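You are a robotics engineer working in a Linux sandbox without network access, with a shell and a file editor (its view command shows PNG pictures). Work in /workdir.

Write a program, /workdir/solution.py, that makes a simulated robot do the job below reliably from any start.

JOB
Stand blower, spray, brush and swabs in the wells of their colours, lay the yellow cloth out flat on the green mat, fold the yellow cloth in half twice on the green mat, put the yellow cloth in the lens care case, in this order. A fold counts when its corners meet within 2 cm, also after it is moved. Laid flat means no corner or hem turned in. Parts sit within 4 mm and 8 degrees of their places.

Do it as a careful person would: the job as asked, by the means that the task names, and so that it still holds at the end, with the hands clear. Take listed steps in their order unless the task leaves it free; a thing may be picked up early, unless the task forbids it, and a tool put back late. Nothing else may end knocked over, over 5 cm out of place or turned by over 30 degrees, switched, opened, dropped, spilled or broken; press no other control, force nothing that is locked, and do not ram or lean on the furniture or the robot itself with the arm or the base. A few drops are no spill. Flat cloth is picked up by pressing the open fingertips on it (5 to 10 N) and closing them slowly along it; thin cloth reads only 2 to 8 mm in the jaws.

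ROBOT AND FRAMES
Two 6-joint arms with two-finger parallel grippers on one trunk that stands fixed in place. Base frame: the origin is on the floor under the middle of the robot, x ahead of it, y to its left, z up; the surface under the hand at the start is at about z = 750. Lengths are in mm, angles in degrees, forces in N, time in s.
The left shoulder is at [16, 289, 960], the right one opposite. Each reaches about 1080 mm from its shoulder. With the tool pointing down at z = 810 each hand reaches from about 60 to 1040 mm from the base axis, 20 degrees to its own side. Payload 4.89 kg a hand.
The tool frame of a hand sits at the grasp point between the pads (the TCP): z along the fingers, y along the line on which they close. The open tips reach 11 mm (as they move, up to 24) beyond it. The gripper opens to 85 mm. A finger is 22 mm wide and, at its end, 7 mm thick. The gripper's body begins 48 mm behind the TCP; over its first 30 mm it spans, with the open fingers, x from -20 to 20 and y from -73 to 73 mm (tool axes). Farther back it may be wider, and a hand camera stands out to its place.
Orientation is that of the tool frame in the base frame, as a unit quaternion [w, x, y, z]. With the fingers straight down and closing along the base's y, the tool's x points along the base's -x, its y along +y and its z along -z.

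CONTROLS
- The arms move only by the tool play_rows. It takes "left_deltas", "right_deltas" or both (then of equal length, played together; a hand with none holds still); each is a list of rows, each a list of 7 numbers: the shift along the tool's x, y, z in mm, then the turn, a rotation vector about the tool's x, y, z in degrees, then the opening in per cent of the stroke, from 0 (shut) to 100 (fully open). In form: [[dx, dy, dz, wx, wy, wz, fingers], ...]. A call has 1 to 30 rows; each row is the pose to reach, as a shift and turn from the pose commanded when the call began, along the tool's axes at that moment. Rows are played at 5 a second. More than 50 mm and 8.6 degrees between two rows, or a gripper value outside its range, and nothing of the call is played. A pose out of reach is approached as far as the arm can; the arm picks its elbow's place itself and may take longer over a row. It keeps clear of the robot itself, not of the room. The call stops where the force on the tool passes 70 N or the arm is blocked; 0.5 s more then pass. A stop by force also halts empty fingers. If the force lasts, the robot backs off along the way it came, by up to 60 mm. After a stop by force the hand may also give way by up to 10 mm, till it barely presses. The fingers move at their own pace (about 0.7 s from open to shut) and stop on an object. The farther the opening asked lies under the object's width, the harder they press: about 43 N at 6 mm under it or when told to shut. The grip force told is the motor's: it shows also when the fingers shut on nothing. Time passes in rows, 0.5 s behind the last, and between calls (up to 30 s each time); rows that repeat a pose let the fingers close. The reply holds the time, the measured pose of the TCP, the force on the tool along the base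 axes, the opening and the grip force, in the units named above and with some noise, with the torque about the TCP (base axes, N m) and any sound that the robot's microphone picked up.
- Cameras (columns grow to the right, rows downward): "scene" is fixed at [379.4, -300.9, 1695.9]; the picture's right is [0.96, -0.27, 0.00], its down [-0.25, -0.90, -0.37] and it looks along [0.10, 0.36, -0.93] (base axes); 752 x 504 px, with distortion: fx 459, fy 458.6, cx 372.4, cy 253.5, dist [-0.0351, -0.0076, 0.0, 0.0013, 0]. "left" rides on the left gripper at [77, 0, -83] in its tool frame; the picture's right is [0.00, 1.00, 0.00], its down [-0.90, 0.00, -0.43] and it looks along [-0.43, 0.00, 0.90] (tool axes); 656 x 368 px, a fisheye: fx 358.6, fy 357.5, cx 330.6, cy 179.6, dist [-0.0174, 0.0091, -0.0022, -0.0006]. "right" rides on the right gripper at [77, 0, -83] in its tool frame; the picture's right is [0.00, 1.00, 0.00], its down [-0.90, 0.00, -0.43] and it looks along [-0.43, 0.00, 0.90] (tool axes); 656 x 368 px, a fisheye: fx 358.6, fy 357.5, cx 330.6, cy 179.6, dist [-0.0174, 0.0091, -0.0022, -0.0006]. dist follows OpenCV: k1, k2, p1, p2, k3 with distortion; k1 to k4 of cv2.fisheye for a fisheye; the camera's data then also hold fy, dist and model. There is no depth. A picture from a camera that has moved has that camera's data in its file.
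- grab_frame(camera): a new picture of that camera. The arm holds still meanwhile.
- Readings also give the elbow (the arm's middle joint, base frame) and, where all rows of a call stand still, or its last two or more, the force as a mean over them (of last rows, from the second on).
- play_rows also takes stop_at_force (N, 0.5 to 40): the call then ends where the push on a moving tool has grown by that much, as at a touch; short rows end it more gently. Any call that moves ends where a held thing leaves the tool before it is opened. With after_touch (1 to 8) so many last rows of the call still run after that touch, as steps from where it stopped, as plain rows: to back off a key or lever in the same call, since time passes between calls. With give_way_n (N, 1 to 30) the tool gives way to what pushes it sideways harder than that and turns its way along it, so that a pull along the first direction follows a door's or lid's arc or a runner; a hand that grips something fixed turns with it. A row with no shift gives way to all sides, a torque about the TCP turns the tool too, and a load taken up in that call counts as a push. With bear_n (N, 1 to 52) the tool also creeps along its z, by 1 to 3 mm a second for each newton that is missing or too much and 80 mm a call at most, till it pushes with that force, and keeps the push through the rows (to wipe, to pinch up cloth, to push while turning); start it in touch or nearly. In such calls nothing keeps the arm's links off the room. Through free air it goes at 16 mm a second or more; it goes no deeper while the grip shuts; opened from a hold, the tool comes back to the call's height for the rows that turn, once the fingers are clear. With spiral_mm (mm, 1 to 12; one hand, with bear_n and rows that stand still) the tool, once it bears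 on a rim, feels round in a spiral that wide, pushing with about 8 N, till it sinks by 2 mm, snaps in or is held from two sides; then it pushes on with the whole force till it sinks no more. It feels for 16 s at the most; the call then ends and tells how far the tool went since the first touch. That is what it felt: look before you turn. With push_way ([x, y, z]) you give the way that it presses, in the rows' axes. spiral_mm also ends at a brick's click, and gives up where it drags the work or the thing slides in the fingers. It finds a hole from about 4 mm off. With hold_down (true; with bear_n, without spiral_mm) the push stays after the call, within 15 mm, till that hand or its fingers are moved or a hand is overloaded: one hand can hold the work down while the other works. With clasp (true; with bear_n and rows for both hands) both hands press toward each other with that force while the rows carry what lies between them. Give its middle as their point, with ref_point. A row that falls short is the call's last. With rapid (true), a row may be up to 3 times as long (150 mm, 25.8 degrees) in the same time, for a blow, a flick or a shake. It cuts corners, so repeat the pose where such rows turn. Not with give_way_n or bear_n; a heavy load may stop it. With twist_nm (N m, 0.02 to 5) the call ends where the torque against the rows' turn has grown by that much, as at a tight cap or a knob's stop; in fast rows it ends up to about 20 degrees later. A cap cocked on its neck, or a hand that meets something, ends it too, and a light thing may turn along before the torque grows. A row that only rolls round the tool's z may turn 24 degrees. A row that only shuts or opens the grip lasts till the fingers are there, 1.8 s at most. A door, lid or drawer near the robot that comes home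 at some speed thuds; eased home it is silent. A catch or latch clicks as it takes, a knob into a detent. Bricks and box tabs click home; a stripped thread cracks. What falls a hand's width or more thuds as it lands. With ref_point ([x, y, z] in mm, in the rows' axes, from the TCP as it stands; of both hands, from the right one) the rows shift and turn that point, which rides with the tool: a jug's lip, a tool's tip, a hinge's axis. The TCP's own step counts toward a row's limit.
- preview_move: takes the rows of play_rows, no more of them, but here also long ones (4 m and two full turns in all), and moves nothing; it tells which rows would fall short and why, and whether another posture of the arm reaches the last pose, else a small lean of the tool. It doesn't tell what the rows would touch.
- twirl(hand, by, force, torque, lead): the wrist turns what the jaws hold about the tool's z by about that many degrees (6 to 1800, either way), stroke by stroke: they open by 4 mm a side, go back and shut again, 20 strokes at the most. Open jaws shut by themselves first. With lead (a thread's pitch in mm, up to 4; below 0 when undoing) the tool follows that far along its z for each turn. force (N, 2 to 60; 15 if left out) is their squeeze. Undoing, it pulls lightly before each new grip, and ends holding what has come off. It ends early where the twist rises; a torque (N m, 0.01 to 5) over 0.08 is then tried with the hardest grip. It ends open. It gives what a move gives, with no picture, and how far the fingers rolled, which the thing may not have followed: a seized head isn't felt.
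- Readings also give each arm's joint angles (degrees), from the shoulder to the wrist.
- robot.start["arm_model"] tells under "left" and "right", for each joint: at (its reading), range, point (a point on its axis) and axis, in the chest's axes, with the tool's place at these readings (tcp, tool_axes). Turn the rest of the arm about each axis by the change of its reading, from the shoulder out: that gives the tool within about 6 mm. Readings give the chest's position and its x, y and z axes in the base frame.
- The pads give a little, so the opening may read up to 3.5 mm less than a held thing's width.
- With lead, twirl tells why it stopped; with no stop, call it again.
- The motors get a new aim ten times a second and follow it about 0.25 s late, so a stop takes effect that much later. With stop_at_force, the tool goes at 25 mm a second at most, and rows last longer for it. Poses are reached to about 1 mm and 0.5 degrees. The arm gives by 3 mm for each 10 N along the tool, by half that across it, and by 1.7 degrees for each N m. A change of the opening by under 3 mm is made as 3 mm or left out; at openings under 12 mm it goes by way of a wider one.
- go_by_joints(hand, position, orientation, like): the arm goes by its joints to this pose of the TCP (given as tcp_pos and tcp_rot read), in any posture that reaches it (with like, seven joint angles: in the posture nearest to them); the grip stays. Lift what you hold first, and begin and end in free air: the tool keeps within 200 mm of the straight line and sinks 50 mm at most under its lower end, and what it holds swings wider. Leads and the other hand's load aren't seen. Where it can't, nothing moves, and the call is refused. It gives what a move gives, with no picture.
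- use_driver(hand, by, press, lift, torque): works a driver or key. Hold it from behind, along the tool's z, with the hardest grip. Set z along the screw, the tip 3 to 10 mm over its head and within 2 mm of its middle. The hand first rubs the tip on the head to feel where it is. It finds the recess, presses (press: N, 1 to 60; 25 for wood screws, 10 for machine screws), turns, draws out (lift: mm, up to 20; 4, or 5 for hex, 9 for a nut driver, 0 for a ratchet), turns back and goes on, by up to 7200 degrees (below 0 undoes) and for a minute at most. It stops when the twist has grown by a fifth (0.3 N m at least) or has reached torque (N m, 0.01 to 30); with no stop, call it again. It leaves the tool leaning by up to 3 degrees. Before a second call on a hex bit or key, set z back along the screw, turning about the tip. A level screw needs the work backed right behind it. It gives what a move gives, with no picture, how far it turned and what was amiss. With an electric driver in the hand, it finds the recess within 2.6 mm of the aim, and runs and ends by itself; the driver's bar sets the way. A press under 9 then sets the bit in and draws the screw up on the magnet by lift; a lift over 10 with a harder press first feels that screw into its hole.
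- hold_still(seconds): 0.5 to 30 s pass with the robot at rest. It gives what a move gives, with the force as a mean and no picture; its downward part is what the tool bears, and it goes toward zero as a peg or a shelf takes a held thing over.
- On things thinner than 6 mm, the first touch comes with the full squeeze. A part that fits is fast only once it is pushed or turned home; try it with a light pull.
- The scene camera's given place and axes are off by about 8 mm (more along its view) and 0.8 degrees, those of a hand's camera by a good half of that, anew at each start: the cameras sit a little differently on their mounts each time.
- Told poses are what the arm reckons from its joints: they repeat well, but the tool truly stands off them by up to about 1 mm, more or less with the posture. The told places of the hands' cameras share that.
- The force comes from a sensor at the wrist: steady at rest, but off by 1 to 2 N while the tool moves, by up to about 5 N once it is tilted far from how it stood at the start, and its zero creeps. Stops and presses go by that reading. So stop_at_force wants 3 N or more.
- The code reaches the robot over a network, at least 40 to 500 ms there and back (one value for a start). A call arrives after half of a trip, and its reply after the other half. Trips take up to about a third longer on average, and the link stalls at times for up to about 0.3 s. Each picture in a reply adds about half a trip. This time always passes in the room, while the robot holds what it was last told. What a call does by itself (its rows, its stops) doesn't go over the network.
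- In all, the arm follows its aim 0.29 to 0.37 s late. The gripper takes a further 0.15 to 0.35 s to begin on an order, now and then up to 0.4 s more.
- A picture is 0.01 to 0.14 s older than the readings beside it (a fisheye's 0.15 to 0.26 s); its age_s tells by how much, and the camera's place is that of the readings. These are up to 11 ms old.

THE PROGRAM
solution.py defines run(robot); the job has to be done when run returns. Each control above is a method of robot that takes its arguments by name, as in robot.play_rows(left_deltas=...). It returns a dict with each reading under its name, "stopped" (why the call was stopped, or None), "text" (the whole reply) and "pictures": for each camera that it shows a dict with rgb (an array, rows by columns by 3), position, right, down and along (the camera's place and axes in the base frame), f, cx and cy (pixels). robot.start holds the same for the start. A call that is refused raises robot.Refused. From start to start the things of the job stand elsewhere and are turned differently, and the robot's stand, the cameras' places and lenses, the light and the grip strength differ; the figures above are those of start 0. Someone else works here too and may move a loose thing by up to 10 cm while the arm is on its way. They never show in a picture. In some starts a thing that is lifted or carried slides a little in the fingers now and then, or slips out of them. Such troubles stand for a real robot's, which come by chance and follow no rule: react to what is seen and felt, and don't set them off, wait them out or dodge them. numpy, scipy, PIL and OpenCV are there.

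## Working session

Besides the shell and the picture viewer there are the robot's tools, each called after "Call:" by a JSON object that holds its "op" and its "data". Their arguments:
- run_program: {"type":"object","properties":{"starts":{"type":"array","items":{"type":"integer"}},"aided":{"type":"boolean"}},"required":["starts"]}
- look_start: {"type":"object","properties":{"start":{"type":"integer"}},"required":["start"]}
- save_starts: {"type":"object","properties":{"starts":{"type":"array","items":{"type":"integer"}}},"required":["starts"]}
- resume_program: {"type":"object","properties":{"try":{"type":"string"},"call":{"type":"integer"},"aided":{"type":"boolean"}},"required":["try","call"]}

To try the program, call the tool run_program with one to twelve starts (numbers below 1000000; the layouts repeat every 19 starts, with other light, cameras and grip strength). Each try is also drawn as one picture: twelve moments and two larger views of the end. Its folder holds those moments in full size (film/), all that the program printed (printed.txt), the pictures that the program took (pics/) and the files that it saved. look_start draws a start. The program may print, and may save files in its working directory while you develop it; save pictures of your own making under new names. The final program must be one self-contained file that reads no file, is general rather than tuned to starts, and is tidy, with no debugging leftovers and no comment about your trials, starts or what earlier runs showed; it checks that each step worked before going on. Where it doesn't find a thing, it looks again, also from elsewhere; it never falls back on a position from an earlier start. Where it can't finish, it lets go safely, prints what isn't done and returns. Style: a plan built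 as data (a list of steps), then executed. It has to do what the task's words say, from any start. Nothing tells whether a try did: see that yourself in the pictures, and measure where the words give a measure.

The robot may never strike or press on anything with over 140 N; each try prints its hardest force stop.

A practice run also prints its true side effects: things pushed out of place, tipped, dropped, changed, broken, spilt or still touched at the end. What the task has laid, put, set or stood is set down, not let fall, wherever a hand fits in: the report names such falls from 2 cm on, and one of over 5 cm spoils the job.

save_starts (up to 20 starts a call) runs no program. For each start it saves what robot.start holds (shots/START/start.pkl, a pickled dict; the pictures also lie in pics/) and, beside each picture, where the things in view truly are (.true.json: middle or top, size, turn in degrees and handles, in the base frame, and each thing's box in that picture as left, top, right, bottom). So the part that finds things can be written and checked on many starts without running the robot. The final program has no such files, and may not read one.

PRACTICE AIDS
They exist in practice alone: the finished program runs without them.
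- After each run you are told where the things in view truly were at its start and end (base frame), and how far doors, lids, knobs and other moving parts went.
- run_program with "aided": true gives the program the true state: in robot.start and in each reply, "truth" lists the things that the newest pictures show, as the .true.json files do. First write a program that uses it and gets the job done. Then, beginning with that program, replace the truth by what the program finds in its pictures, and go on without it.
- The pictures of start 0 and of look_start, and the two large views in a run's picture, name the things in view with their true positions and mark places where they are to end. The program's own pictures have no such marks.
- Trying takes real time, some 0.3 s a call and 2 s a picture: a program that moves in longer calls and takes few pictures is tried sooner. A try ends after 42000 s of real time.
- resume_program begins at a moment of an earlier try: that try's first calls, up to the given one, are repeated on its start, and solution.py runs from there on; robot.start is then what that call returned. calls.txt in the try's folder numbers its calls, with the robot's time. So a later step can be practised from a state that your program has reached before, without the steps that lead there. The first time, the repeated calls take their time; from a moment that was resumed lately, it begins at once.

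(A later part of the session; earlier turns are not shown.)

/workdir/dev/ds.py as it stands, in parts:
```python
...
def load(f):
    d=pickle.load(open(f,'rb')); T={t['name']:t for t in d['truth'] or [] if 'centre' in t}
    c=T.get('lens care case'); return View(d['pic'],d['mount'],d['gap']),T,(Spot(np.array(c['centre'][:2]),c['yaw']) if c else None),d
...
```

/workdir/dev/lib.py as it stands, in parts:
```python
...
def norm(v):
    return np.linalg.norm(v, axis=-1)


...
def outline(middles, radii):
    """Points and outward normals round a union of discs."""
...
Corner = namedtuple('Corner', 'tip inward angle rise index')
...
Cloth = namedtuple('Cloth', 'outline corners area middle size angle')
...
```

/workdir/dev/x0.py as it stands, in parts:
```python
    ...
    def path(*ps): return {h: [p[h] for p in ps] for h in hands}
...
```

```bash
cd /workdir; sed -n 360,410p dev/src/50_cloth.py; grep -n "^def \|^class \|^[A-Z_]* = " dev/src/10_camera.py dev/src/20_vision.py; sed -n '/^# -* .*cloth/,$p' dev/src/20_vision.py; cat dev/mock.py
```

```text
def fold_once(bench):
    """Lifts the cloth by the middles of its side hems, so that it hangs in half, and lays it down, fold farthest.

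    It is laid slanted, with its left corners near the table's edge, where the second fold begins.
    """
    rig = bench.rig
    slant = fold_slant(bench)
    for gap in (40.0, 46.0, 52.0, 42.0):
        cloth = bench.cloth
        if not is_flat(cloth, 8, 22):
            raise Spoiled
        middles = {}
        for hand in HANDS:
            near, far = (corner_of(cloth, x, OUTWARD[hand]) for x in (-1, 1))
            middles[hand] = (near + far) / 2 + unit(cloth.angle) * bench.ridge * (CLOTH_SIDE - norm(far - near)) / 2
        angle = heading(middles['left'] - middles['right']) - 90
        grips = {hand: Pose(at(middles[hand] - unit(angle + 90) * OUTWARD[hand] * 16, CLEAR_Z), angle - 90 * OUTWARD[hand], gap)
                 for hand in HANDS}
        if still_there(bench, grips) and pinch(rig, grips):
            break
        see_cloth(bench, cloth.middle)
    else:
        raise Spoiled
    half, angle, length = norm(grips['left'].pos - grips['right'].pos) / 2, bench.mat.angle + slant, 106

    def holding(xy, rise, angle=angle):
        return {hand: Pose(at(xy + unit(angle + 90) * OUTWARD[hand] * half, MAT_Z + 24 + rise), angle - 90 * OUTWARD[hand], 0.0)
                for hand in HANDS}

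    hems = strip_corner(bench, slant, -V['inside']) + unit(angle - 90) * CLOTH_SIDE / 2
    end = hems + unit(angle) * length
    rig.move({hand: [rig.changed(hand, pos=at(rig.aim[hand].pos, CLEAR_Z))] for hand in HANDS}, step=25)
    if V['fold1'] == 'arc':
        touch = hems - unit(angle) * 8
        rig.move(together(holding(touch, 128)), step=25, hold=4)
        rig.move(together(*[holding(touch + unit(angle) * ahead, rise) for ahead, rise in TRAIL[:-1] * length], holding(end, 11)),
                 step=12, hold=1)
    else:
        out = bench.on_mat(-TABLE_EDGE - 22, HOME_Y)
        rig.move(together(holding(out, 128, bench.mat.angle)), step=25, hold=2)
        rig.move(together(holding(out, 62, bench.mat.angle), holding(out + (end - out) * 0.35, 32, angle - 0.65 * slant), holding(end, 11)),
                 step=15, hold=1)
    spy(rig, 'left'); note('GAPS held1', gaps(ct('held1')))
    release(rig, HANDS, 30)
    strip = see_cloth(bench, (hems + end) / 2)
    note('GAPS fold1', gaps(ct('fold1')), strip.size)
    if not is_strip(strip):
        raise Spoiled

dev/src/10_camera.py:17:HANDS = ('left', 'right')
dev/src/10_camera.py:18:TABLE_Z = 750.0
dev/src/10_camera.py:19:MAT_Z = 752.0
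dev/src/10_camera.py:22:class Trouble(Exception):
dev/src/10_camera.py:28:def unit(angle):
dev/src/10_camera.py:32:def heading(v):
dev/src/10_camera.py:36:def turned(points, angle):
dev/src/10_camera.py:41:def wrap(angle, near=0.0, period=360.0):
dev/src/10_camera.py:45:def norm(v):
dev/src/10_camera.py:49:def at(xy, z):
dev/src/10_camera.py:53:def box_corners(middle, size, angle=0.0):
dev/src/10_camera.py:58:def box_distance(points, middle, size, angle=0.0):
dev/src/10_camera.py:66:class View:
dev/src/10_camera.py:124:def hit_level(eye, rays, z):
dev/src/10_camera.py:129:FINGER_OPEN = np.array([[325, 200], [275, 115], [200, 110], [150, 42], [105, 42], [90, 95], [115, 200]])
dev/src/10_camera.py:130:FINGER_SHUT = np.array([[290, 200], [130, 90], [60, 80], [38, 14], [-4, 14], [-4, 95], [-4, 200]])
dev/src/10_camera.py:133:class Plan:
dev/src/10_camera.py:153:def peak(scores):
dev/src/10_camera.py:164:def common_marks(first, second, middle, search):
dev/src/10_camera.py:195:def fit_mounts(shots, middle):
dev/src/20_vision.py:6:COLOURS = {
dev/src/20_vision.py:16:def is_colour(rgb, name):
dev/src/20_vision.py:23:def ramp(x, low, high):
dev/src/20_vision.py:27:def likeness(rgb, name):
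dev/src/20_vision.py:47:def largest_patch(mask):
dev/src/20_vision.py:52:def climb(score, start, steps):
dev/src/20_vision.py:61:def grid(*ranges):
dev/src/20_vision.py:69:MAT_SIZE = np.array([296.0, 320.0])
dev/src/20_vision.py:73:def find_mat(views, near, half):
dev/src/20_vision.py:95:ITEMS = (
dev/src/20_vision.py:105:CIRCLE = np.array([unit(a) for a in range(0, 360, 6)])
dev/src/20_vision.py:108:def item_height(item):
dev/src/20_vision.py:112:def slices(item):
dev/src/20_vision.py:122:def discs(item, eye, foot):
dev/src/20_vision.py:129:def outline(middles, radii):
dev/src/20_vision.py:138:def item_scores(view, item, feet):
dev/src/20_vision.py:176:def edge_score(view, item, foot):
dev/src/20_vision.py:195:def find_item(views, item, near, half, level=TABLE_Z, exclude=None):
dev/src/20_vision.py:220:CASE_SIZE = np.array([200.0, 275.0])
dev/src/20_vision.py:223:CASE_WALLS = [((-98.5, -136), (-98.5, 136)), ((98.5, -136), (98.5, 136)), ((-98.5, -136), (98.5, -136)),
dev/src/20_vision.py:227:def on_case(case, local):
dev/src/20_vision.py:231:def ridge_score(view, points, normals, z, width):
dev/src/20_vision.py:247:def wall_score(view):
dev/src/20_vision.py:253:def ring_score(view, items):
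dev/src/20_vision.py:258:def find_case(views, near, half):
dev/src/20_vision.py:306:def find_well(view, case, item, empty):
dev/src/20_vision.py:319:UP = np.array([0.0, 0.0, 1.0])
dev/src/20_vision.py:323:def tilt_of(axis):
dev/src/20_vision.py:327:def swung(axis, by):
dev/src/20_vision.py:333:def hull(pixels):
dev/src/20_vision.py:337:def well_mask(view, item, case, margin):
dev/src/20_vision.py:346:def paint_of(view, item, case, seated=False):
dev/src/20_vision.py:352:def paint_places(views, item, case, near):
dev/src/20_vision.py:365:class Patch:
dev/src/20_vision.py:412:def fit_item(views, item, near, case):
dev/src/20_vision.py:435:def stands_at(view, item, foot, case, tilt):
dev/src/20_vision.py:448:def slid_by(view, item, foot, case):
dev/src/20_vision.py:458:CLOTH_SIDE = 246.0
dev/src/20_vision.py:459:SPACING = 2.0       # between the points of an outline
dev/src/20_vision.py:467:def cross(a, b):
dev/src/20_vision.py:471:def area_of(outline):
dev/src/20_vision.py:475:def line_through(points):
dev/src/20_vision.py:482:def meeting(a, b):
dev/src/20_vision.py:486:def yellow_patch(plan):
dev/src/20_vision.py:491:def outline_of(plan, patch):
dev/src/20_vision.py:500:def corners_of(outline, rises):
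dev/src/20_vision.py:516:def find_cloth(views, near, level=MAT_Z, whole=True, half=300):
dev/src/20_vision.py:532:def corner_near(cloth, xy, within):
dev/src/20_vision.py:537:def is_flat(cloth, allowance, most=16):
# ---------------------------------------------------------------- the cloth

CLOTH_SIDE = 246.0
SPACING = 2.0       # between the points of an outline

# inward: heading of the bisector into the cloth; rise: how far two views of it differ, nil where it lies flat.
Corner = namedtuple('Corner', 'tip inward angle rise index')
# outline: anticlockwise from above; middle, size, angle: the smallest rectangle round it.
Cloth = namedtuple('Cloth', 'outline corners area middle size angle')


def cross(a, b):
    return a[..., 0] * b[..., 1] - a[..., 1] * b[..., 0]


def area_of(outline):
    return cross(outline, np.roll(outline, -1, axis=0)).sum() / 2


def line_through(points):
    """A point and the direction of the best line through points."""
    middle = points.mean(axis=0)
    way = np.linalg.svd(points - middle, full_matrices=False)[2][0]
    return middle, way * np.sign(way @ (points[-1] - points[0]))


def meeting(a, b):
    return a[0] + a[1] * cross(b[0] - a[0], b[1]) / cross(a[1], b[1])


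def yellow_patch(plan):
    yellow = ndimage.binary_opening(is_colour(cv2.GaussianBlur(plan.rgb, (0, 0), 0.8), 'yellow'), np.ones((3, 3)))
    return ndimage.binary_fill_holes(largest_patch(yellow & plan.seen))


def outline_of(plan, patch):
    contours, _ = cv2.findContours(patch.astype(np.uint8), cv2.RETR_EXTERNAL, cv2.CHAIN_APPROX_NONE)
    points = ndimage.gaussian_filter1d(plan.place(contours[0][:, 0]), 1.5, axis=0, mode='wrap')
    points = points if area_of(points) > 0 else points[::-1]
    points = np.vstack([points, points[:1]])
    along = np.concatenate([[0], np.cumsum(norm(np.diff(points, axis=0)))])
    return np.column_stack([np.interp(np.arange(0, along[-1], SPACING), along, c) for c in points.T])


def corners_of(outline, rises):
    """The pointed places of an outline."""
    before, after = outline - np.roll(outline, 9, axis=0), np.roll(outline, -9, axis=0) - outline
    turns = np.degrees(np.arctan2(cross(before, after), (before * after).sum(axis=1)))
    rises = ndimage.uniform_filter1d(rises, 31, mode='wrap')
    corners = []
    for index in np.flatnonzero((turns > 35) & (turns == ndimage.maximum_filter1d(turns, 15, mode='wrap'))):
        one, two = (line_through(outline.take(index + way * np.arange(2, 17), axis=0, mode='wrap')) for way in (1, -1))
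        angle = wrap(heading(two[1]) - heading(one[1]), 180)
        if 20 < angle < 150:
            tip = meeting(one, two)
            tip = tip if norm(tip - outline[index]) < 5 else outline[index]
            corners.append(Corner(tip, heading(one[1]) + angle / 2, angle, rises[index], index))
    return corners


def find_cloth(views, near, level=MAT_Z, whole=True, half=300):
    """The cloth as far as the views agree on it; with `whole`, None unless each shows all of it."""
    plans = [Plan(view, near, half, level + 2) for view in views]
    patches = [yellow_patch(plan) for plan in plans]
    if whole and any((patch & ~ndimage.binary_erosion(plan.seen, iterations=3)).any() for plan, patch in zip(plans, patches)):
        return None
    common = largest_patch(np.all(patches, axis=0))
    if common.sum() < 3000:
        return None
    outline = outline_of(plans[0], common)
    rises = plans[0].read(ndimage.distance_transform_edt(np.any(patches, axis=0)), outline) - 1
    middle, size, angle = cv2.minAreaRect(outline.astype(np.float32))
    size = size[::-1] if abs(wrap(angle, 0, 180)) > 45 else size
    return Cloth(outline, corners_of(outline, rises), common.sum(), np.array(middle), np.array(size), wrap(angle, 0, 90))


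def corner_near(cloth, xy, within):
    corners = [c for c in (cloth.corners if cloth else []) if norm(c.tip - xy) < within]
    return min(corners, key=lambda c: norm(c.tip - xy), default=None)


def is_flat(cloth, allowance, most=16):
    """Four square corners, a full side apart: no corner or hem is turned in. Ripples may take an allowance off a side."""
    tips = np.array([c.tip for c in cloth.corners if abs(c.angle - 90) < 12 + allowance]).reshape(-1, 2)
    short = most if most > 16 else 8 + min(allowance, 8)
    return (len(tips) == 4 and np.abs(norm(tips - np.roll(tips, 1, axis=0)) - CLOTH_SIDE).max() < short
            and cloth.area > CLOTH_SIDE * (CLOTH_SIDE - short + 2))
import sys, os; sys.path.insert(0,'/workdir'); sys.path.insert(0,'/workdir/dev')
os.makedirs('/tmp/mock_start%s'%(sys.argv[1] if len(sys.argv)>1 else 0),exist_ok=True); os.chdir('/tmp/mock_start%s'%(sys.argv[1] if len(sys.argv)>1 else 0))
import lib; from lib import *
st=pickle.load(open('/workdir/shots/7/start.pkl','rb'))
CAM=np.array([[0,1,0],[-.9026,0,-.4305],[-.4305,0,.9026]]).T
class Mock:
    class Refused(Exception): pass
    def __init__(s,shapes,readings):
        s.start={**st,**readings}; s.r={k:v for k,v in s.start.items() if k!='pictures'}; s.shapes=shapes; s.t=0; s.held=False
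    def pose(s,h):
        w,x,y,z=s.r[h+'_tcp_rot']; return np.array(s.r[h+'_tcp_pos'],float),Rot.from_quat([x,y,z,w])
    def play_rows(s,**k):
        stopped=None
        for h in HANDS:
            rows=k.get(h+'_deltas')
            if not rows: continue
            assert 1<=len(rows)<=30
            p,R=s.pose(h); last=(np.zeros(3),Rot.identity())
            if 'stop_at_force' in k: rows=rows[:max(len(rows)//5,1)]; stopped='touch'
            for r in rows:
                q=Rot.from_rotvec(r[3:6],degrees=True)
                assert norm(r[:3]-last[0])<=50 and np.degrees((last[1].inv()*q).magnitude())<=8.6,(r,last)
                last=(np.array(r[:3]),q)
            p=p+R.apply(last[0]); R=R*last[1]; g=rows[-1][6]*.85
            if 'bear_n' in k: p[2]=777
            if p[2]<772: print('LOW',h,p)
            if g==0: s.held=True
            if g>0 and s.held and s.r[h+'_width']<3: s.held=False; s.shapes=s.shapes[1:] or s.shapes
            x,y,z,w=R.as_quat(); s.r.update({h+'_tcp_pos':p.tolist(),h+'_tcp_rot':[w,x,y,z],h+'_width':max(g,2.)})
        s.t+=len(k.get("left_deltas") or k["right_deltas"])*.2+.7
        return {**s.r,'stopped':stopped,'text':'','time_s':s.t}
    def grab_frame(s,camera):
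        pic=dict(st['pictures'][camera])
        if camera!='scene':
            p,R=s.pose(camera); pic['position']=p+R.apply([77,0,-83]); A=R.as_matrix()@CAM
            pic['right'],pic['down'],pic['along']=A.T
        v=View(pic); H,W=v.rgb.shape[:2]; px=np.stack(np.meshgrid(np.arange(W),np.arange(H)),-1).reshape(-1,2)
        xy=v.on_level(px,754); im=np.zeros((H*W,3),np.uint8)+[110,50,35]
        im[box_distance(xy,[544,10],MAT_SIZE)<0]=[70,140,95]
        poly=s.shapes[0]
        if s.held and len(s.shapes)==3: poly=box_corners([545,55],[124,150],2)
        im=im.reshape(H,W,3).astype(np.uint8)
        if len(poly)==4: poly=np.concatenate([np.linspace(a,b,30) for a,b in zip(poly,np.roll(poly,-1,0))])
        uv=v.project(np.column_stack([poly,np.full(len(poly),754)])); uv=uv[uv[:,0]>-999]
        if len(uv): cv2.fillPoly(im,[np.int32(uv*16)],(230,185,50),shift=4)
        pic['rgb']=im
        return {'pictures':{camera:pic},'time_s':s.t}
def rec(n):
    d=pickle.load(open(f'/workdir/runs/{n}_right.pkl','rb')); t=[x for x in d['truth'] if x['name']=='yellow cloth'][0]; m=[x for x in d['truth'] if x['name']=='green mat'][0]
    return find_cloth([View(d['pic'],d['mount'])],t['centre'][:2]).outline[::2]-m['top'][:2]+[544,10]
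if __name__=='__main__':
    shapes=[rec('007_start64/v106'),rec('007_start64/v117'),rec('007_start49/v161'),rec('007_start73/v178'),rec('007_start64/v137')+[0,20],box_corners([545,5],[124,246],2),box_corners([545,66],[128,130],2),box_corners([550,290],[128,130],-19)]
    path='/workdir/runs/007_start64/state_room.pkl'
    b=load_state(Spy(Mock(shapes,pickle.load(open(path,'rb'))['readings'])),path); b.rig.mounts={}
    lib.locate_case=lambda bench,hand,view=None: bench.case
    for f in (lay_flat,fold_once,fold_again,pack): f(b); print('done',f.__name__,DEV['t'])
    hang_out(b,b.cloth,0); b.cloth=see_cloth(b,b.cloth.middle); give_up_hold(b); print(search_cloth(b))
```

```bash
cd /workdir; cat dev/cz.py; cat dev/e16.py
```

```text
# cz.py COLS HALF STEP run:start:from:to | files : contrast-stretched top views with true corners (z in label)
import sys; sys.path.insert(0,'/workdir/dev')
from cm import *
def tile2(f,half,step):
    d=pickle.load(open(f,'rb')); v=View(d['pic'],d['mount'],d['gap'])
    t=[x for x in (d['truth'] or []) if x['name']=='yellow cloth']
    p=Plan(v,[600,0],500,754,4.0); c=p.xy[largest_patch(is_colour(p.rgb,'yellow'))].mean(0)
    p=Plan(v,c,half,754,step); y=is_colour(p.rgb,'yellow'); g=p.rgb[...,1].astype(float); m=np.median(g[y]); s=np.clip(150+(g/m-1)*420,0,255)
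    im=np.where(y[...,None],np.dstack([s,s,s*0.6]),p.rgb*0.45).astype(np.uint8)
    im=np.ascontiguousarray(im[::-1,::-1]); n=len(im)-1
    px=lambda q:(int(n-(q[1]-p.origin[1])/step),int(n-(q[0]-p.origin[0])/step))
    if t:
        for k,q in enumerate(t[0]['own_corners']):
            q2=v.on_level(v.project(np.array([q],float)),754)[0]
            cv2.circle(im,px(q2),2,(255,0,0),-1); cv2.putText(im,f'{q[2]-753:.0f}',(px(q2)[0]+3,px(q2)[1]-3),0,0.4,(0,255,255),1)
    cv2.putText(im,f.split('/')[-2][4:]+' '+f.split('/')[-1][:4]+(' %.2f top %d'%(t[0]['lies_open'],t[0]['top_z']-753) if t else ''),(4,12),0,0.42,(255,255,255),1)
    return im
if __name__=='__main__':
    cols,half,step=int(sys.argv[1]),float(sys.argv[2]),float(sys.argv[3]); fs=[]
    for a in sys.argv[4:]:
        if ':' in a:
            r,s,*k=a.split(':'); f=seen_files(r,s); fs+=f[int(k[0]):(int(k[1]) if len(k)>1 and k[1] else None)] if k else f
        else: fs.append(a)
    sheet([tile2(f,half,step) for f in fs],cols)
STYLES = {'A15': (15, 15, 90, 34.), 'A30': (30, 13, 90, 32.), 'A38': (38, 13, 90, 44.), 'B24': (13, 24, 0, 30.), 'B30': (13, 30, 0, 30.), 'D': (26, 26, 45, 32.)}
TABLE = {114: ('B24 B24 B24', 3, 15, 45), 115: ('B30 B30 B24', 3, 12, 45), 116: ('A30 A30 A30', 3, 15, 25), 119: ('A38 A30 A38', 6, 15, 45),
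         120: ('D D B24', 3, 18, 45), 121: ('A15 A15 B30', 6, 12, 45), 122: ('B24 A30 B30', 3, 15, None), 123: ('A30 B24 D', 3, 15, 45),
         124: ('B30 A15 A30', 6, 15, 25), 125: ('D A38 B24', 3, 12, 25), 126: ('A15 B30 B30', 3, 15, 45), 130: ('A38 B24 A30', 6, 18, 45)}
def fine_grips(b, ends, turn, lay, style):
    u, v, phi, gap = STYLES[style]; cs = [corner_near(b.cloth, e, 1) for e in ends]
    outward = heading(cs[1].tip - cs[0].tip) - 90; far = unit(lay)[0] > 0
    grips, inward, yaws = {}, {}, {}
    for hand, k in zip(HANDS, (1, 0) if far else (0, 1)):
        c, s = cs[k], (1, -1)[k]; square = outward + 135 * s; skew = np.clip(wrap(c.inward - square), -20, 20)
        along, normal = square + skew - 45 * s, square + skew + 45 * s
        yaws[hand] = b.mat.angle - OUTWARD[hand] * (phi if far else {0: 0, 45: 135, 90: 90}[phi])
        grips[hand] = Pose(at(c.tip + unit(along) * v + unit(normal) * u, CLEAR_Z), yaws[hand] - turn + skew, gap)
        inward[hand] = unit(along + phi * s)
    return grips, inward, yaws
def sweep_shut(rig, inward, force, lift=14):
    begin = {h: rig.aim[h] for h in inward}
    def pose(h, g): return begin[h]._replace(pos=begin[h].pos + at(inward[h] * (begin[h].gap - g) / 2, 0), gap=g)
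    try:
        rig.move({h: [pose(h, g) for g in (*np.repeat(np.linspace(begin[h].gap, 13, 5)[1:], 2), 2.)] + [pose(h, 2.)._replace(gap=0.)] for h in inward}, bear_n=force)
        rig.move({h: [rig.changed(h, lift)] for h in inward}, hold=1)
    except Slipped: return False
    note('PINCH', [rig.width(h) for h in inward])
    return all(rig.pinches(h) for h in inward)
def fine_spread(b, ends, turn, lay, style):
    rig = b.rig; u, v, phi, gap = STYLES[style]; note('STYLE', style, 'lay', lay, 'turn', turn)
    grips, inward, yaws = fine_grips(b, ends, turn, lay, style)
    if style == 'A15':
        if not pinch(rig, grips): return
    else:
        touch_down(rig, grips, 7)
        if not sweep_shut(rig, inward, 7): release(rig, HANDS, 40); return
    home, way = cloth_home(b), unit(lay); begin = {h: rig.aim[h] for h in HANDS}
    middle, span = (begin['left'].pos + begin['right'].pos)[:2] / 2, norm(begin['left'].pos - begin['right'].pos); across = b.mat.angle + 90
    def holding(xy, z, apart, share=1.0):
        side = unit(across - turn * (1 - share)) * apart / 2
        return {h: Pose(at(xy + OUTWARD[h] * side, z), share * yaws[h] + (1 - share) * begin[h].yaw, 0.0) for h in HANDS}
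    hanging, slack = home - way * 60, max(span - 8, 150)
    rig.move(together(*[holding(middle + (hanging - middle) * k, 830 + 240 * k, span + (slack - span) * k, k) for k in np.linspace(0, 1, 7)]), step=35, hold=1)
    rig.move(together(holding(hanging, 1070, slack + 60)), step=4, stop_at_force=3)
    span = norm(rig.pos('left') - rig.pos('right')) - 3; note('TAUT', span, rig.width('left'), rig.width('right')); rig.view('scene'); ct('hanging')
    if not all(rig.pinches(h) for h in HANDS): raise Slipped('cloth')
    sin, cos = np.sin(np.radians(phi)), np.cos(np.radians(phi))
    end = home + way * (CLOTH_SIDE / 2 - u - sin * gap / 2 - 8)
    if way[0] > 0:
        back = home - way * (MAT_SIZE[0] / 2 + 25); stations = [(hanging, 1070), (back, 1060), (back, 830), (back + way * 40, 800), (end - way * 30, 797)]
    else:
        back = home - way * 185
        while not all(rig.reaches(h, p) for h, p in holding(back, 1030, span).items()): back = back + way * 10
        stations = [(hanging, 1070), (back, 1030), (back + way * 15, 995), (back + way * 60, 975), (end - way * 45, 805)]
    path = [holding(xy, z, span) for xy, z in stations]
    if style == 'A15':
        rig.move(together(*path, holding(end, 788, span)), step=25)
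        rig.move({h: [rig.changed(h, gap=44.)] for h in HANDS}, hold=2); rig.move({h: [rig.changed(h, 40)] for h in HANDS}, step=25)
        rig.view('scene'); ct('released')
        rig.move(together(holding(end + way * 24, 828, 160), holding(end + way * 24, 787, 160), holding(end + way * 6, 786, 160), holding(end - way * 6, 781, 160)), step=12, hold=1)
        rig.move({h: [rig.aim[h]] for h in HANDS}, hold=3, bear_n=4)
        rig.move({h: [rig.changed(h, pos=rig.aim[h].pos + at(way * 28, 0))] for h in HANDS}, step=6, hold=1, bear_n=4)
    else:
        rig.move(together(*path, holding(end + way * 6 * sin, 791, span), holding(end + way * 6 * sin, 791, span), holding(end, 779, span - 8 * cos)), step=25, hold=1)
        spy(rig, 'left'); rig.move({h: [rig.aim[h]] for h in HANDS}, hold=3, bear_n=4)
        out = {h: way * sin + unit(across) * OUTWARD[h] * cos for h in HANDS}; low = {h: rig.aim[h] for h in HANDS}
        def opened(h, g, more=0.): return low[h]._replace(pos=low[h].pos + at(out[h] * g / 2 + more * (way * 10 + unit(across) * OUTWARD[h] * (1 + 4 * cos)), 0), gap=g)
        rig.move({h: [opened(h, g) for g in np.repeat(np.linspace(13, gap + 2, 4), 2)] + [opened(h, gap + 2, .5), opened(h, gap + 2, 1.)] for h in HANDS}, hold=1, bear_n=4)
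        spy(rig, 'left')
    rig.move({h: [rig.changed(h, 20), rig.changed(h, 70)] for h in HANDS}, step=25)
def flatten(b, styles):
    near = b.heap.mean(axis=0) if len(b.heap) else search_cloth(b); tried = []; done = 0
    for attempt in range(8):
        cloth = see_cloth(b, near); t = truth('yellow cloth'); oc = np.array(t['own_corners']); near = cloth_home(b); side = norm(oc - np.roll(oc, 1, 0)).min()
        if done >= 2 and t['lies_open'] >= 0.98 and side > 238 or done >= 3 and t['lies_open'] >= 0.94 and side > 224: return True
        if attempt == 7: return t['lies_open'] >= 0.93 and side > 220
        try:
            if norm(cloth.outline.mean(axis=0) - near) > 110: near = tow(b, cloth)
            elif hem := best_hem(b, cloth, tried):
                _, grips, turn, lay, ends = hem; tried = tried[-1:] + [ends]
                if norm(ends[0] - ends[1]) > 225 and all(abs(corner_near(cloth, e, 1).angle - 90) < 22 for e in ends) and t['lies_open'] > 0.75:
                    done += 1; fine_spread(b, ends, turn, lay, styles[(done - 1) % 3])
                elif pinch(b.rig, grips): spread(b, grips, turn, lay)
            else: near = hang_out(b, cloth, attempt)
        except (Slipped, Blocked) as e: note('EXC', e); give_up_hold(b)
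def drape(b):
    rig = b.rig; oc = ct('flat'); order = np.argsort(-oc[:, 1]); ends = [sorted(order[:2], key=lambda i: oc[i, 0]), sorted(order[2:], key=lambda i: oc[i, 0])]
    b.ends = ends; p, q = oc[ends[0], :2].mean(0), oc[ends[1], :2].mean(0); a = heading(p - q) - 90
    grips = {'left': Pose(at(p - unit(a + 90) * 14, CLEAR_Z), a - 90, 34.), 'right': Pose(at(q + unit(a + 90) * 14, CLEAR_Z), a + 90, 34.)}
    if not pinch(rig, grips): raise Spoiled
    rig.move({h: [rig.changed(h, pos=at(rig.aim[h].pos, 905))] for h in HANDS}, step=25); rig.view('scene'); ct('draped')
    lay_down(rig, HANDS, unit(a), b.on_mat(20, -8), 108, 158, MAT_Z, 0, 30)
    see_cloth(b, b.on_mat(-30, 0)); note('GAPS fold1', gaps(ct('fold1')), b.cloth.size)
def open_ends(b):
    t = np.array(truth('yellow cloth')['own_corners']); return t[b.ends[0], :2].mean(0), t[b.ends[1], :2].mean(0)
def table_edge(b): return b.on_mat(-154, 0)[0]
def shove(b, contacts, angle, goals, goal_angle, gap):
    rig = b.rig
    start = {h: Pose(at(c + unit(angle) * 21, CLEAR_Z), angle, gap) for h, c in contacts.items()}
    touch_down(rig, start, 2.5); z = {h: rig.pos(h)[2] - 0.2 for h in start}; note('LEVEL', z)
    rig.move({h: [Pose(at(contacts[h] + unit(angle) * 11, z[h]), angle, gap), Pose(at(goals[h] + unit(goal_angle) * 11, z[h]), goal_angle, gap)] for h in start}, step=5, hold=1)
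    spy(rig, list(start)[0])
    rig.move({h: [rig.changed(h, pos=rig.aim[h].pos + at(unit(goal_angle) * 7, 2)), rig.changed(h, pos=rig.aim[h].pos + at(unit(goal_angle) * 12, 80))] for h in start}, step=20)
def push_strip(b, spot, over, slant):
    for _ in range(2):
        cl, cr = open_ends(b); a = heading(cl - cr) - 90; m = (cl + cr) / 2; half = norm(cl - cr) / 2
        reach = half - 16 if spot == 'end' else 0; miss = (m + unit(a + 90) * reach)[0] - (table_edge(b) - over); note('OVER', over - miss, 'angle', a)
        if miss < 3: return
        goal_a = b.mat.angle + slant; goal = np.array([table_edge(b) - over + reach * unit(goal_a)[1], m[1] - 61 * (unit(goal_a)[1] - unit(a)[1]) - miss * unit((a + goal_a) / 2)[1]])
        depth = {h: (edge_along(b.cloth, m + turned([60, OUTWARD[h] * 80], a), unit(a)) - m) @ unit(a) for h in HANDS}
        shove(b, {h: m + turned([depth[h], OUTWARD[h] * 80], a) for h in HANDS}, a, {h: goal + turned([depth[h], OUTWARD[h] * 80], goal_a) for h in HANDS}, goal_a, 28.)
        see_cloth(b, b.on_mat(-80, 0)); note('GAPS pushed', gaps(ct('pushed')), b.cloth.size)
def face_grip(rig, hand, place, inward, yaw, lean):
    shut = tips_at(Pose(None, yaw, 0.0), place, MAT_Z + 5, inward * lean)
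    grip = shut._replace(gap=54.0); before = grip._replace(pos=grip.pos - rotation(grip).apply([0, 0, 50]))
    rig.go(hand, *rig.over(hand, before, CLEAR_Z), hold=2); spy(rig, hand); f0 = rig.force(hand)
    rig.go(hand, grip, step=15, hold=2); spy(rig, hand); note('ATGRIP', rig.pos(hand) - grip.pos, rig.force(hand) - f0)
    rig.go(hand, *[grip._replace(gap=g) for g in (42, 30, 18, 0)], hold=2); note('FACE', rig.width(hand), rig.pos(hand) - grip.pos, rig.force(hand) - f0); spy(rig, hand); ct('gripped')
    rig.aim[hand] = shut
def crease_grip(b, hand, edge, across, yaw):
    rig = b.rig; grip = Pose(at(edge + across * (17 - 22), CLEAR_Z), yaw, 34.)
    rig.go(hand, *rig.over(hand, grip, 960)); touch_down(rig, {hand: grip}, 6)
    ok = sweep_shut(rig, {hand: -across}, 6, 3); spy(rig, hand); ct('helper'); return ok
def tip_of(pose): return pose.pos + tip_reach(pose.gap) * rotation(pose).apply([0, 0, 1])
def p3(b, over, lean2):
    rig = b.rig; push_strip(b, 'end', over, 12); save_state(b, 'edge'); b.park('right')
    cl, cr = open_ends(b); a = heading(cl - cr) - 90; across, along = unit(a), unit(a - 90)
    start = cl + along * 16; bite = (table_edge(b) + 4 - start[0]) / across[0]; start = start + across * bite; note('BITE', bite)
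    face_grip(rig, 'left', start, across, a + 90, 50); run = norm(cl - cr) - 32; hands = ['left']
    if lean2 is not None:
        if not crease_grip(b, 'right', edge_along(b.cloth, cl + along * 15 + across * 60, across), across, a - 90): note('HELPER MISSED')
        hands = list(HANDS)
    begin = {h: rig.aim[h] for h in hands}; tips = {h: tip_of(begin[h]) for h in hands}
    def arch(angles):
        path = {h: [] for h in hands}
        for t in np.radians(angles):
            shift, z = along * run * (1 - np.cos(t)) / 2, MAT_Z + 5 + 15 * t / np.pi + 72 * np.sin(t)
            path['left'].append(tips_at(Pose(None, a + 90 - np.degrees(t), 0.), tips['left'][:2] + shift, z, across * 50))
            if 'right' in path: path['right'].append(tips_at(begin['right'], tips['right'][:2] + shift, z, -along * lean2 * max(2 * t / np.pi - .6, 0) / 1.4))
        return path
    rig.move(arch([15, 30, 50, 70, 90]), step=15, hold=1); spy(rig, 'left'); rig.view('scene'); ct('arch')
    rig.move(arch([110, 130, 150, 165, 180]), step=12, hold=1); spy(rig, 'left'); note('GAPS down', gaps(ct('down')))
    if 'right' in hands:
        rig.go('right', rig.changed('right', gap=30.), hold=2); p = rig.aim['right']
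        rig.go('right', p._replace(pos=p.pos - rotation(p).apply([0, 0, 40])), p._replace(pos=p.pos + at(along * 130, 130), lean=(0., 0.)), step=20); spy(rig, 'right'); ct('helper off')
    open_away(rig, 'left', across, 40., 25)
    see_cloth(b, b.on_mat(-70, -50)); note('GAPS fold2', gaps(ct('fold2')), b.cloth.size)
def open_away(rig, hand, way, gap, back):
    rig.go(hand, rig.changed(hand, gap=gap), hold=3); spy(rig, hand); ct('opened'); p = rig.aim[hand]
    rig.go(hand, p._replace(pos=p.pos + at(-way * back * .5, 1)), p._replace(pos=p.pos + at(-way * back, 12)), p._replace(pos=p.pos + at(-way * (back + 5), 50)), step=10)
    rig.go(hand, rig.changed(hand, 70, lean=(0., 0.)))
def p6(b, over, lean2):
    rig = b.rig; push_strip(b, 'middle', over, 0); save_state(b, 'edge'); b.park('left')
    cl, cr = open_ends(b); a = heading(cl - cr) - 90; across, along = unit(a), unit(a - 90); m = (cl + cr) / 2
    bite = (table_edge(b) + 4 - m[0]) / across[0]; note('BITE', bite)
    face_grip(rig, 'right', m + across * bite, across, a + 90, 50)
    if not crease_grip(b, 'left', edge_along(b.cloth, m + across * 60, across), across, a - 90): note('HELPER MISSED')
    begin = {h: rig.aim[h] for h in HANDS}; tips = {h: tip_of(begin[h]) for h in HANDS}
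    def held(fwd, s, z, share=0.):
        return {'right': tips_at(Pose(None, a + 90 - 90 * share, 0.), tips['right'][:2] + across * fwd + along * s, MAT_Z + z, across * 50),
                'left': tips_at(begin['left'], tips['left'][:2] + across * fwd + along * s, MAT_Z + z, -along * lean2 * share)}
    rig.move(together(held(0, 0, 40), held(45, 0, 140), held(45, -60, 140)), step=20, hold=3); spy(rig, 'right'); rig.view('scene'); ct('draped')
    rig.move(together(held(45, -50, 112), held(45, 50, 30, .7), held(45, 95, 16, 1.)), step=15, hold=1); spy(rig, 'right'); note('GAPS down', gaps(ct('down')))
    rig.go('left', rig.changed('left', gap=30.), hold=2); p = rig.aim['left']
    rig.go('left', p._replace(pos=p.pos - rotation(p).apply([0, 0, 40])), p._replace(pos=p.pos + at(across * 40 - along * 170, 130), lean=(0., 0.)), step=20)
    open_away(rig, 'right', across, 14., 30)
    see_cloth(b, b.on_mat(-40, 30)); note('GAPS fold2', gaps(ct('fold2')), b.cloth.size)
def packet_frame(b):
    p = b.cloth; c = np.array(truth('yellow cloth')['own_corners'])[:, :2].mean(0); a = p.angle
    return c, a, np.sign((p.middle - c) @ unit(a + 90))
def to_tray(b, over):
    rig, hand = b.rig, 'left'
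    for _ in range(2):
        p = b.cloth; c, a, s = packet_frame(b); spot = c + unit(a + 90) * s * 42; miss = spot[0] - (table_edge(b) - over); note('OVER2', over - miss, 'angle', a)
        if miss < 3: break
        b.park('right'); contact = edge_along(p, p.middle, unit(a)); local = turned(contact - spot, -a); goal_a = b.mat.angle
        goal = np.array([table_edge(b) - over + turned(local, goal_a)[0], contact[1] - miss * unit(a / 2)[1]])
        shove(b, {hand: contact}, a, {hand: goal}, goal_a, 64.)
        see_cloth(b, p.middle - [miss, 0]); note('GAPS pushed2', gaps(ct('pushed2')), b.cloth.size)
    save_state(b, 'edge2'); b.park('right'); c, a, s = packet_frame(b); spot = c + unit(a + 90) * s * 42; way = unit(a); bite = (table_edge(b) + 4 - spot[0]) / way[0]; note('BITE2', bite)
    face_grip(rig, hand, spot + way * bite, way, a - 90, 45); begin = rig.aim[hand]; t0 = tip_of(begin)[:2]
    rig.go(hand, *[tips_at(begin, t0 + way * f, MAT_Z + z, way * l) for f, z, l in ((5, 25, 45), (40, 80, 40), (85, 130, 35), (85, 230, 35))], step=20, hold=2)
    spy(rig, hand); rig.view('scene'); note('GAPS hang', gaps(ct('hang')), rig.width(hand))
    tray = on_case(b.case, TRAY_MIDDLE); psi = min((wrap(b.case.angle + k) for k in (0, 90, 180)), key=lambda x: abs(x - 15)); way = unit(psi); note('PSI', psi)
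    def held(f, z): return tips_at(Pose(None, psi - 90, 0.), tray + way * f - unit(psi + 90) * s * 19, CASE_FLOOR_Z + z, way * 35)
    rig.go(hand, held(72, 227), step=30); rig.go(hand, held(72, 122), step=20, hold=3); spy(rig, hand); ct('over tray')
    rig.go(hand, held(64, 100), held(-20, 32), held(-36, 20), step=12, hold=1); spy(rig, hand); note('GAPS laid', gaps(ct('laid')), rig.force(hand))
    open_away(rig, hand, way, 36., 10)
    view = b.look_at(hand, tray, 1050); note('GAPS tray', gaps(ct('tray')), 'tray', tray)
    oc = ct('before dab'); spot = oc[:, :2].mean(0) + way * 9 + unit(psi + 90) * s * 25
    touch_down(rig, {hand: Pose(at(spot, CLEAR_Z), psi - 90, 0.)}, 4, CASE_FLOOR_Z + 12); rig.go(hand, rig.changed(hand, 20), rig.changed(hand, 90), step=20)
    view = b.look_at(hand, tray, 1050); note('GAPS final', gaps(ct('final')))
def run(robot):
    b = Bench(Spy(robot)); rig = b.rig
    styles, kind, over, lean2 = TABLE[START]; V.update(air=12); note('V', TABLE[START])
    try:
        survey(b); make_room(b)
        if not flatten(b, styles.split()): note('NOT FLAT'); return
        save_state(b, 'flat'); drape(b); save_state(b, 'strip')
        (p3 if kind == 3 else p6)(b, over, lean2); save_state(b, 'packet')
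        if b.cloth.size.max() < 175: to_tray(b, over)
    except Exception: note(traceback.format_exc()); print('exception')
```

```bash
cd /workdir/dev; cat > /tmp/fl.py <<'E'
import sys; sys.path.insert(0,'/workdir/dev')
import lib; from lib import *
d=pickle.load(open('/tmp/hems.pkl','rb')); print(type(d),len(d)); x=d[0]; print(type(x),[type(k) for k in x] if not isinstance(x,dict) else x.keys())
print([k if isinstance(k,(str,float,int)) else type(k) for k in x])
E
python /tmp/fl.py; sed -n 20,66p src/10_camera.py; sed -n 218,230p src/20_vision.py; sed -n 93,107p src/20_vision.py
```

```text
<class 'list'> 269
<class 'dict'> dict_keys(['tag', 'cloth', 'true', 'open', 'rgb', 'origin'])
['tag', 'cloth', 'true', 'open', 'rgb', 'origin']


class Trouble(Exception):
    """A step cannot be finished."""


# ---------------------------------------------------------------- plane geometry

def unit(angle):
    return np.array([np.cos(np.radians(angle)), np.sin(np.radians(angle))])


def heading(v):
    return float(np.degrees(np.arctan2(v[1], v[0])))


def turned(points, angle):
    c, s = unit(angle)
    return np.asarray(points, float) @ np.array([[c, s], [-s, c]])


def wrap(angle, near=0.0, period=360.0):
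    return (angle - near + period / 2) % period - period / 2 + near


def norm(v):
    return np.linalg.norm(v, axis=-1)


def at(xy, z):
    return np.array([xy[0], xy[1], z], float)


def box_corners(middle, size, angle=0.0):
    signs = np.array([[1, 1], [-1, 1], [-1, -1], [1, -1]])
    return turned(signs * np.asarray(size) / 2, angle) + middle


def box_distance(points, middle, size, angle=0.0):
    """Signed distance of points from a rectangle, negative inside."""
    q = np.abs(turned(np.asarray(points) - middle, -angle)) - np.asarray(size) / 2
    return norm(np.maximum(q, 0)) + np.minimum(q.max(axis=-1), 0)


# ---------------------------------------------------------------- cameras

class View:
# ---------------------------------------------------------------- the case

CASE_SIZE = np.array([200.0, 275.0])
CASE_TOP_Z, WELL_TOP_Z, CASE_FLOOR_Z = 779.0, 772.0, 755.0
TRAY_MIDDLE, TRAY_SIZE = np.array([0.0, -38.0]), np.array([194.0, 193.0])
CASE_WALLS = [((-98.5, -136), (-98.5, 136)), ((98.5, -136), (98.5, 136)), ((-98.5, -136), (98.5, -136)),
              ((-98.5, 136), (98.5, 136)), ((-98.5, 60), (98.5, 60))]


def on_case(case, local):
    return case.middle + turned(local, case.angle)


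# parts: (colour, [(height, radius), ...]) from the foot up; well: place in the case's own axes.
Item = namedtuple('Item', 'name colour parts width grip_height well well_radius')
ITEMS = (
    Item('blower', 'orange', [('orange', [(0, 17), (20, 17), (32, 22), (52, 22), (68, 8)]),
                              ('dark', [(68, 6.5), (98, 2)])], 44, 56, (-68, 98.3), 20),
    Item('spray', 'blue', [('blue', [(0, 15), (58, 15)]),
                           ('plain', [(58, 9), (68, 9), (68.1, 6.5), (83, 6.5)])], 30, 53, (-18, 98.3), 18),
    Item('brush', 'green', [('green', [(0, 11), (48, 11)]), (None, [(48, 8.5), (60, 8.5)]),
                            ('plain', [(60, 8), (78, 11.5), (88, 6)])], 22, 50, (27, 98.3), 14),
    Item('swabs', 'purple', [('purple', [(0, 13), (62, 13)]),
                             ('plain', [(62, 14), (74, 14)])], 28, 58, (71, 98.3), 16),
)
CIRCLE = np.array([unit(a) for a in range(0, 360, 6)])
```

```bash
cd /workdir/dev; cat > /tmp/fl.py <<'E'
import sys; sys.path.insert(0,'/workdir/dev')
import lib; from lib import *
d=pickle.load(open('/tmp/hems.pkl','rb'))
rows=[]
for x in d:
    if x['open']<0.93: continue
    c=x['cloth']; c=Cloth(*c) if not isinstance(c,Cloth) else c
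    cs=[Corner(*k) for k in c.corners]
    tips=np.array([k.tip for k in cs if abs(k.angle-90)<25]).reshape(-1,2)
    T=np.array(x['true']); ts=norm(T-np.roll(T,1,0))
    if len(tips)==4:
        dev=np.array([cv2.pointPolygonTest(tips.astype(np.float32),p,True) for p in c.outline.tolist()])
        s=norm(tips-np.roll(tips,1,0))
        rows.append((x['open'],f"{x['tag']} area {c.area/246**2:.3f} sides {s.min():.0f}-{s.max():.0f} ang {max(abs(k.angle-90) for k in cs if abs(k.angle-90)<25):.0f} dev {dev.min():.1f} {dev.max():.1f} n{len(cs)} rise {max(k.rise for k in cs):.1f}| true {ts.min():.0f} z {T[:,2].max()-753:.0f}"))
    else: rows.append((x['open'],f"{x['tag']} area {c.area/246**2:.3f} tips {len(tips)} | true {ts.min():.0f} z {T[:,2].max()-753:.0f}"))
for o,r in sorted(rows,reverse=True)[:48]: print(o,r)
E
python /tmp/fl.py
```

```text
1.0 24:162:311 area 0.995 tips 3 | true 230 z 5
1.0 23:136:325 area 1.010 sides 236-246 ang 11 dev -8.8 4.0 n4 rise 1.6| true 237 z 0
1.0 23:136:297 area 1.002 sides 228-246 ang 24 dev -15.0 1.8 n4 rise 0.9| true 234 z 0
1.0 18:90:131 area 1.002 sides 232-245 ang 18 dev -12.4 2.8 n4 rise 1.6| true 234 z 0
1.0 18:88:90 area 1.006 sides 234-247 ang 13 dev -5.8 3.1 n4 rise 1.4| true 229 z 1
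1.0 18:78:141 area 1.001 sides 232-247 ang 14 dev -8.3 2.8 n4 rise 1.5| true 229 z 5
0.99 24:157:138 area 0.992 tips 3 | true 204 z 0
0.99 18:93:104 area 0.983 tips 3 | true 234 z 14
0.99 18:90:88 area 1.002 tips 3 | true 220 z 1
0.99 18:77:147 area 0.980 sides 234-246 ang 14 dev -7.1 7.8 n4 rise 1.9| true 230 z 15
0.99 17:68:178 area 0.991 tips 3 | true 210 z 12
0.99 17:48:265 area 0.974 sides 224-249 ang 22 dev -14.1 3.1 n4 rise 2.0| true 228 z 0
0.98 24:168:220 area 0.974 sides 224-246 ang 24 dev -17.0 2.4 n4 rise 1.9| true 221 z 0
0.98 24:162:255 area 0.988 sides 233-247 ang 19 dev -5.6 6.6 n5 rise 1.3| true 227 z 8
0.98 18:88:134 area 1.000 sides 232-248 ang 9 dev -5.6 2.5 n4 rise 1.4| true 229 z 0
0.98 18:78:101 area 0.984 tips 3 | true 233 z 2
0.98 17:48:237 area 0.971 tips 3 | true 211 z 0
0.98 17:21:190 area 0.988 sides 234-243 ang 8 dev -4.9 2.0 n4 rise 2.3| true 228 z 0
0.97 22:125:72 area 0.979 tips 3 | true 208 z 11
0.97 22:121:105 area 0.963 sides 225-244 ang 9 dev -4.9 10.8 n4 rise 1.7| true 224 z 2
0.97 18:93:147 area 0.965 sides 227-246 ang 12 dev -8.2 4.9 n4 rise 1.4| true 228 z 13
0.97 18:80:87 area 0.990 sides 232-247 ang 20 dev -5.2 2.9 n4 rise 1.4| true 228 z 14
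0.97 18:80:132 area 0.978 sides 232-246 ang 15 dev -5.1 6.5 n4 rise 1.5| true 230 z 13
0.97 18:77:103 area 0.983 sides 231-246 ang 8 dev -4.8 2.7 n4 rise 1.3| true 224 z 17
0.97 17:61:148 area 0.942 sides 229-249 ang 8 dev -3.3 2.7 n4 rise 1.0| true 221 z 5
0.97 17:21:221 area 0.951 sides 223-248 ang 13 dev -13.4 2.2 n4 rise 1.6| true 214 z 2
0.96 24:162:294 area 0.966 sides 234-249 ang 20 dev -4.8 7.2 n4 rise 1.3| true 230 z 7
0.96 24:153:175 area 0.966 sides 236-248 ang 3 dev -1.2 6.1 n4 rise 1.9| true 219 z 0
0.96 24:152:182 area 0.966 tips 3 | true 231 z 12
0.96 23:134:250 area 0.958 sides 233-244 ang 18 dev -5.1 6.1 n4 rise 1.5| true 228 z 4
0.96 22:125:83 area 0.961 tips 3 | true 208 z 11
0.96 22:122:94 area 0.963 sides 221-243 ang 19 dev -8.2 2.8 n4 rise 3.6| true 218 z 0
0.96 22:122:83 area 0.969 sides 221-245 ang 17 dev -6.5 3.7 n4 rise 3.5| true 218 z 0
0.96 22:121:86 area 0.966 sides 232-246 ang 11 dev -4.6 1.5 n4 rise 1.6| true 230 z 6
0.96 22:115:58 area 0.953 sides 199-253 ang 22 dev -26.4 2.4 n5 rise 3.1| true 182 z 0
0.96 22:114:83 area 0.960 sides 225-244 ang 12 dev -4.5 3.4 n4 rise 3.2| true 225 z 1
0.96 18:91:111 area 0.966 sides 227-246 ang 14 dev -7.7 1.7 n4 rise 2.0| true 228 z 0
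0.96 17:74:178 area 0.956 sides 223-239 ang 20 dev -11.4 3.2 n4 rise 1.7| true 225 z 0
0.96 17:5:245 area 0.958 sides 229-240 ang 9 dev -6.0 2.7 n4 rise 1.9| true 226 z 12
0.96 17:32:216 area 0.984 tips 3 | true 210 z 11
0.96 17:21:207 area 0.969 sides 230-246 ang 6 dev -7.8 6.4 n4 rise 1.8| true 217 z 4
0.96 17:0:152 area 0.957 tips 3 | true 226 z 1
0.95 24:162:280 area 0.973 tips 3 | true 217 z 0
0.95 22:121:72 area 0.948 tips 3 | true 225 z 7
0.95 22:119:90 area 0.935 sides 217-242 ang 18 dev -9.0 4.9 n4 rise 1.7| true 216 z 3
0.95 17:68:164 area 0.959 sides 228-247 ang 12 dev -4.1 5.6 n4 rise 3.4| true 222 z 9
0.95 17:53:179 area 0.948 sides 228-244 ang 25 dev -5.0 11.1 n4 rise 2.2| true 225 z 7
0.95 17:16:355 area 0.949 sides 230-249 ang 12 dev -2.2 5.9 n4 rise 1.2| true 218 z 8
```

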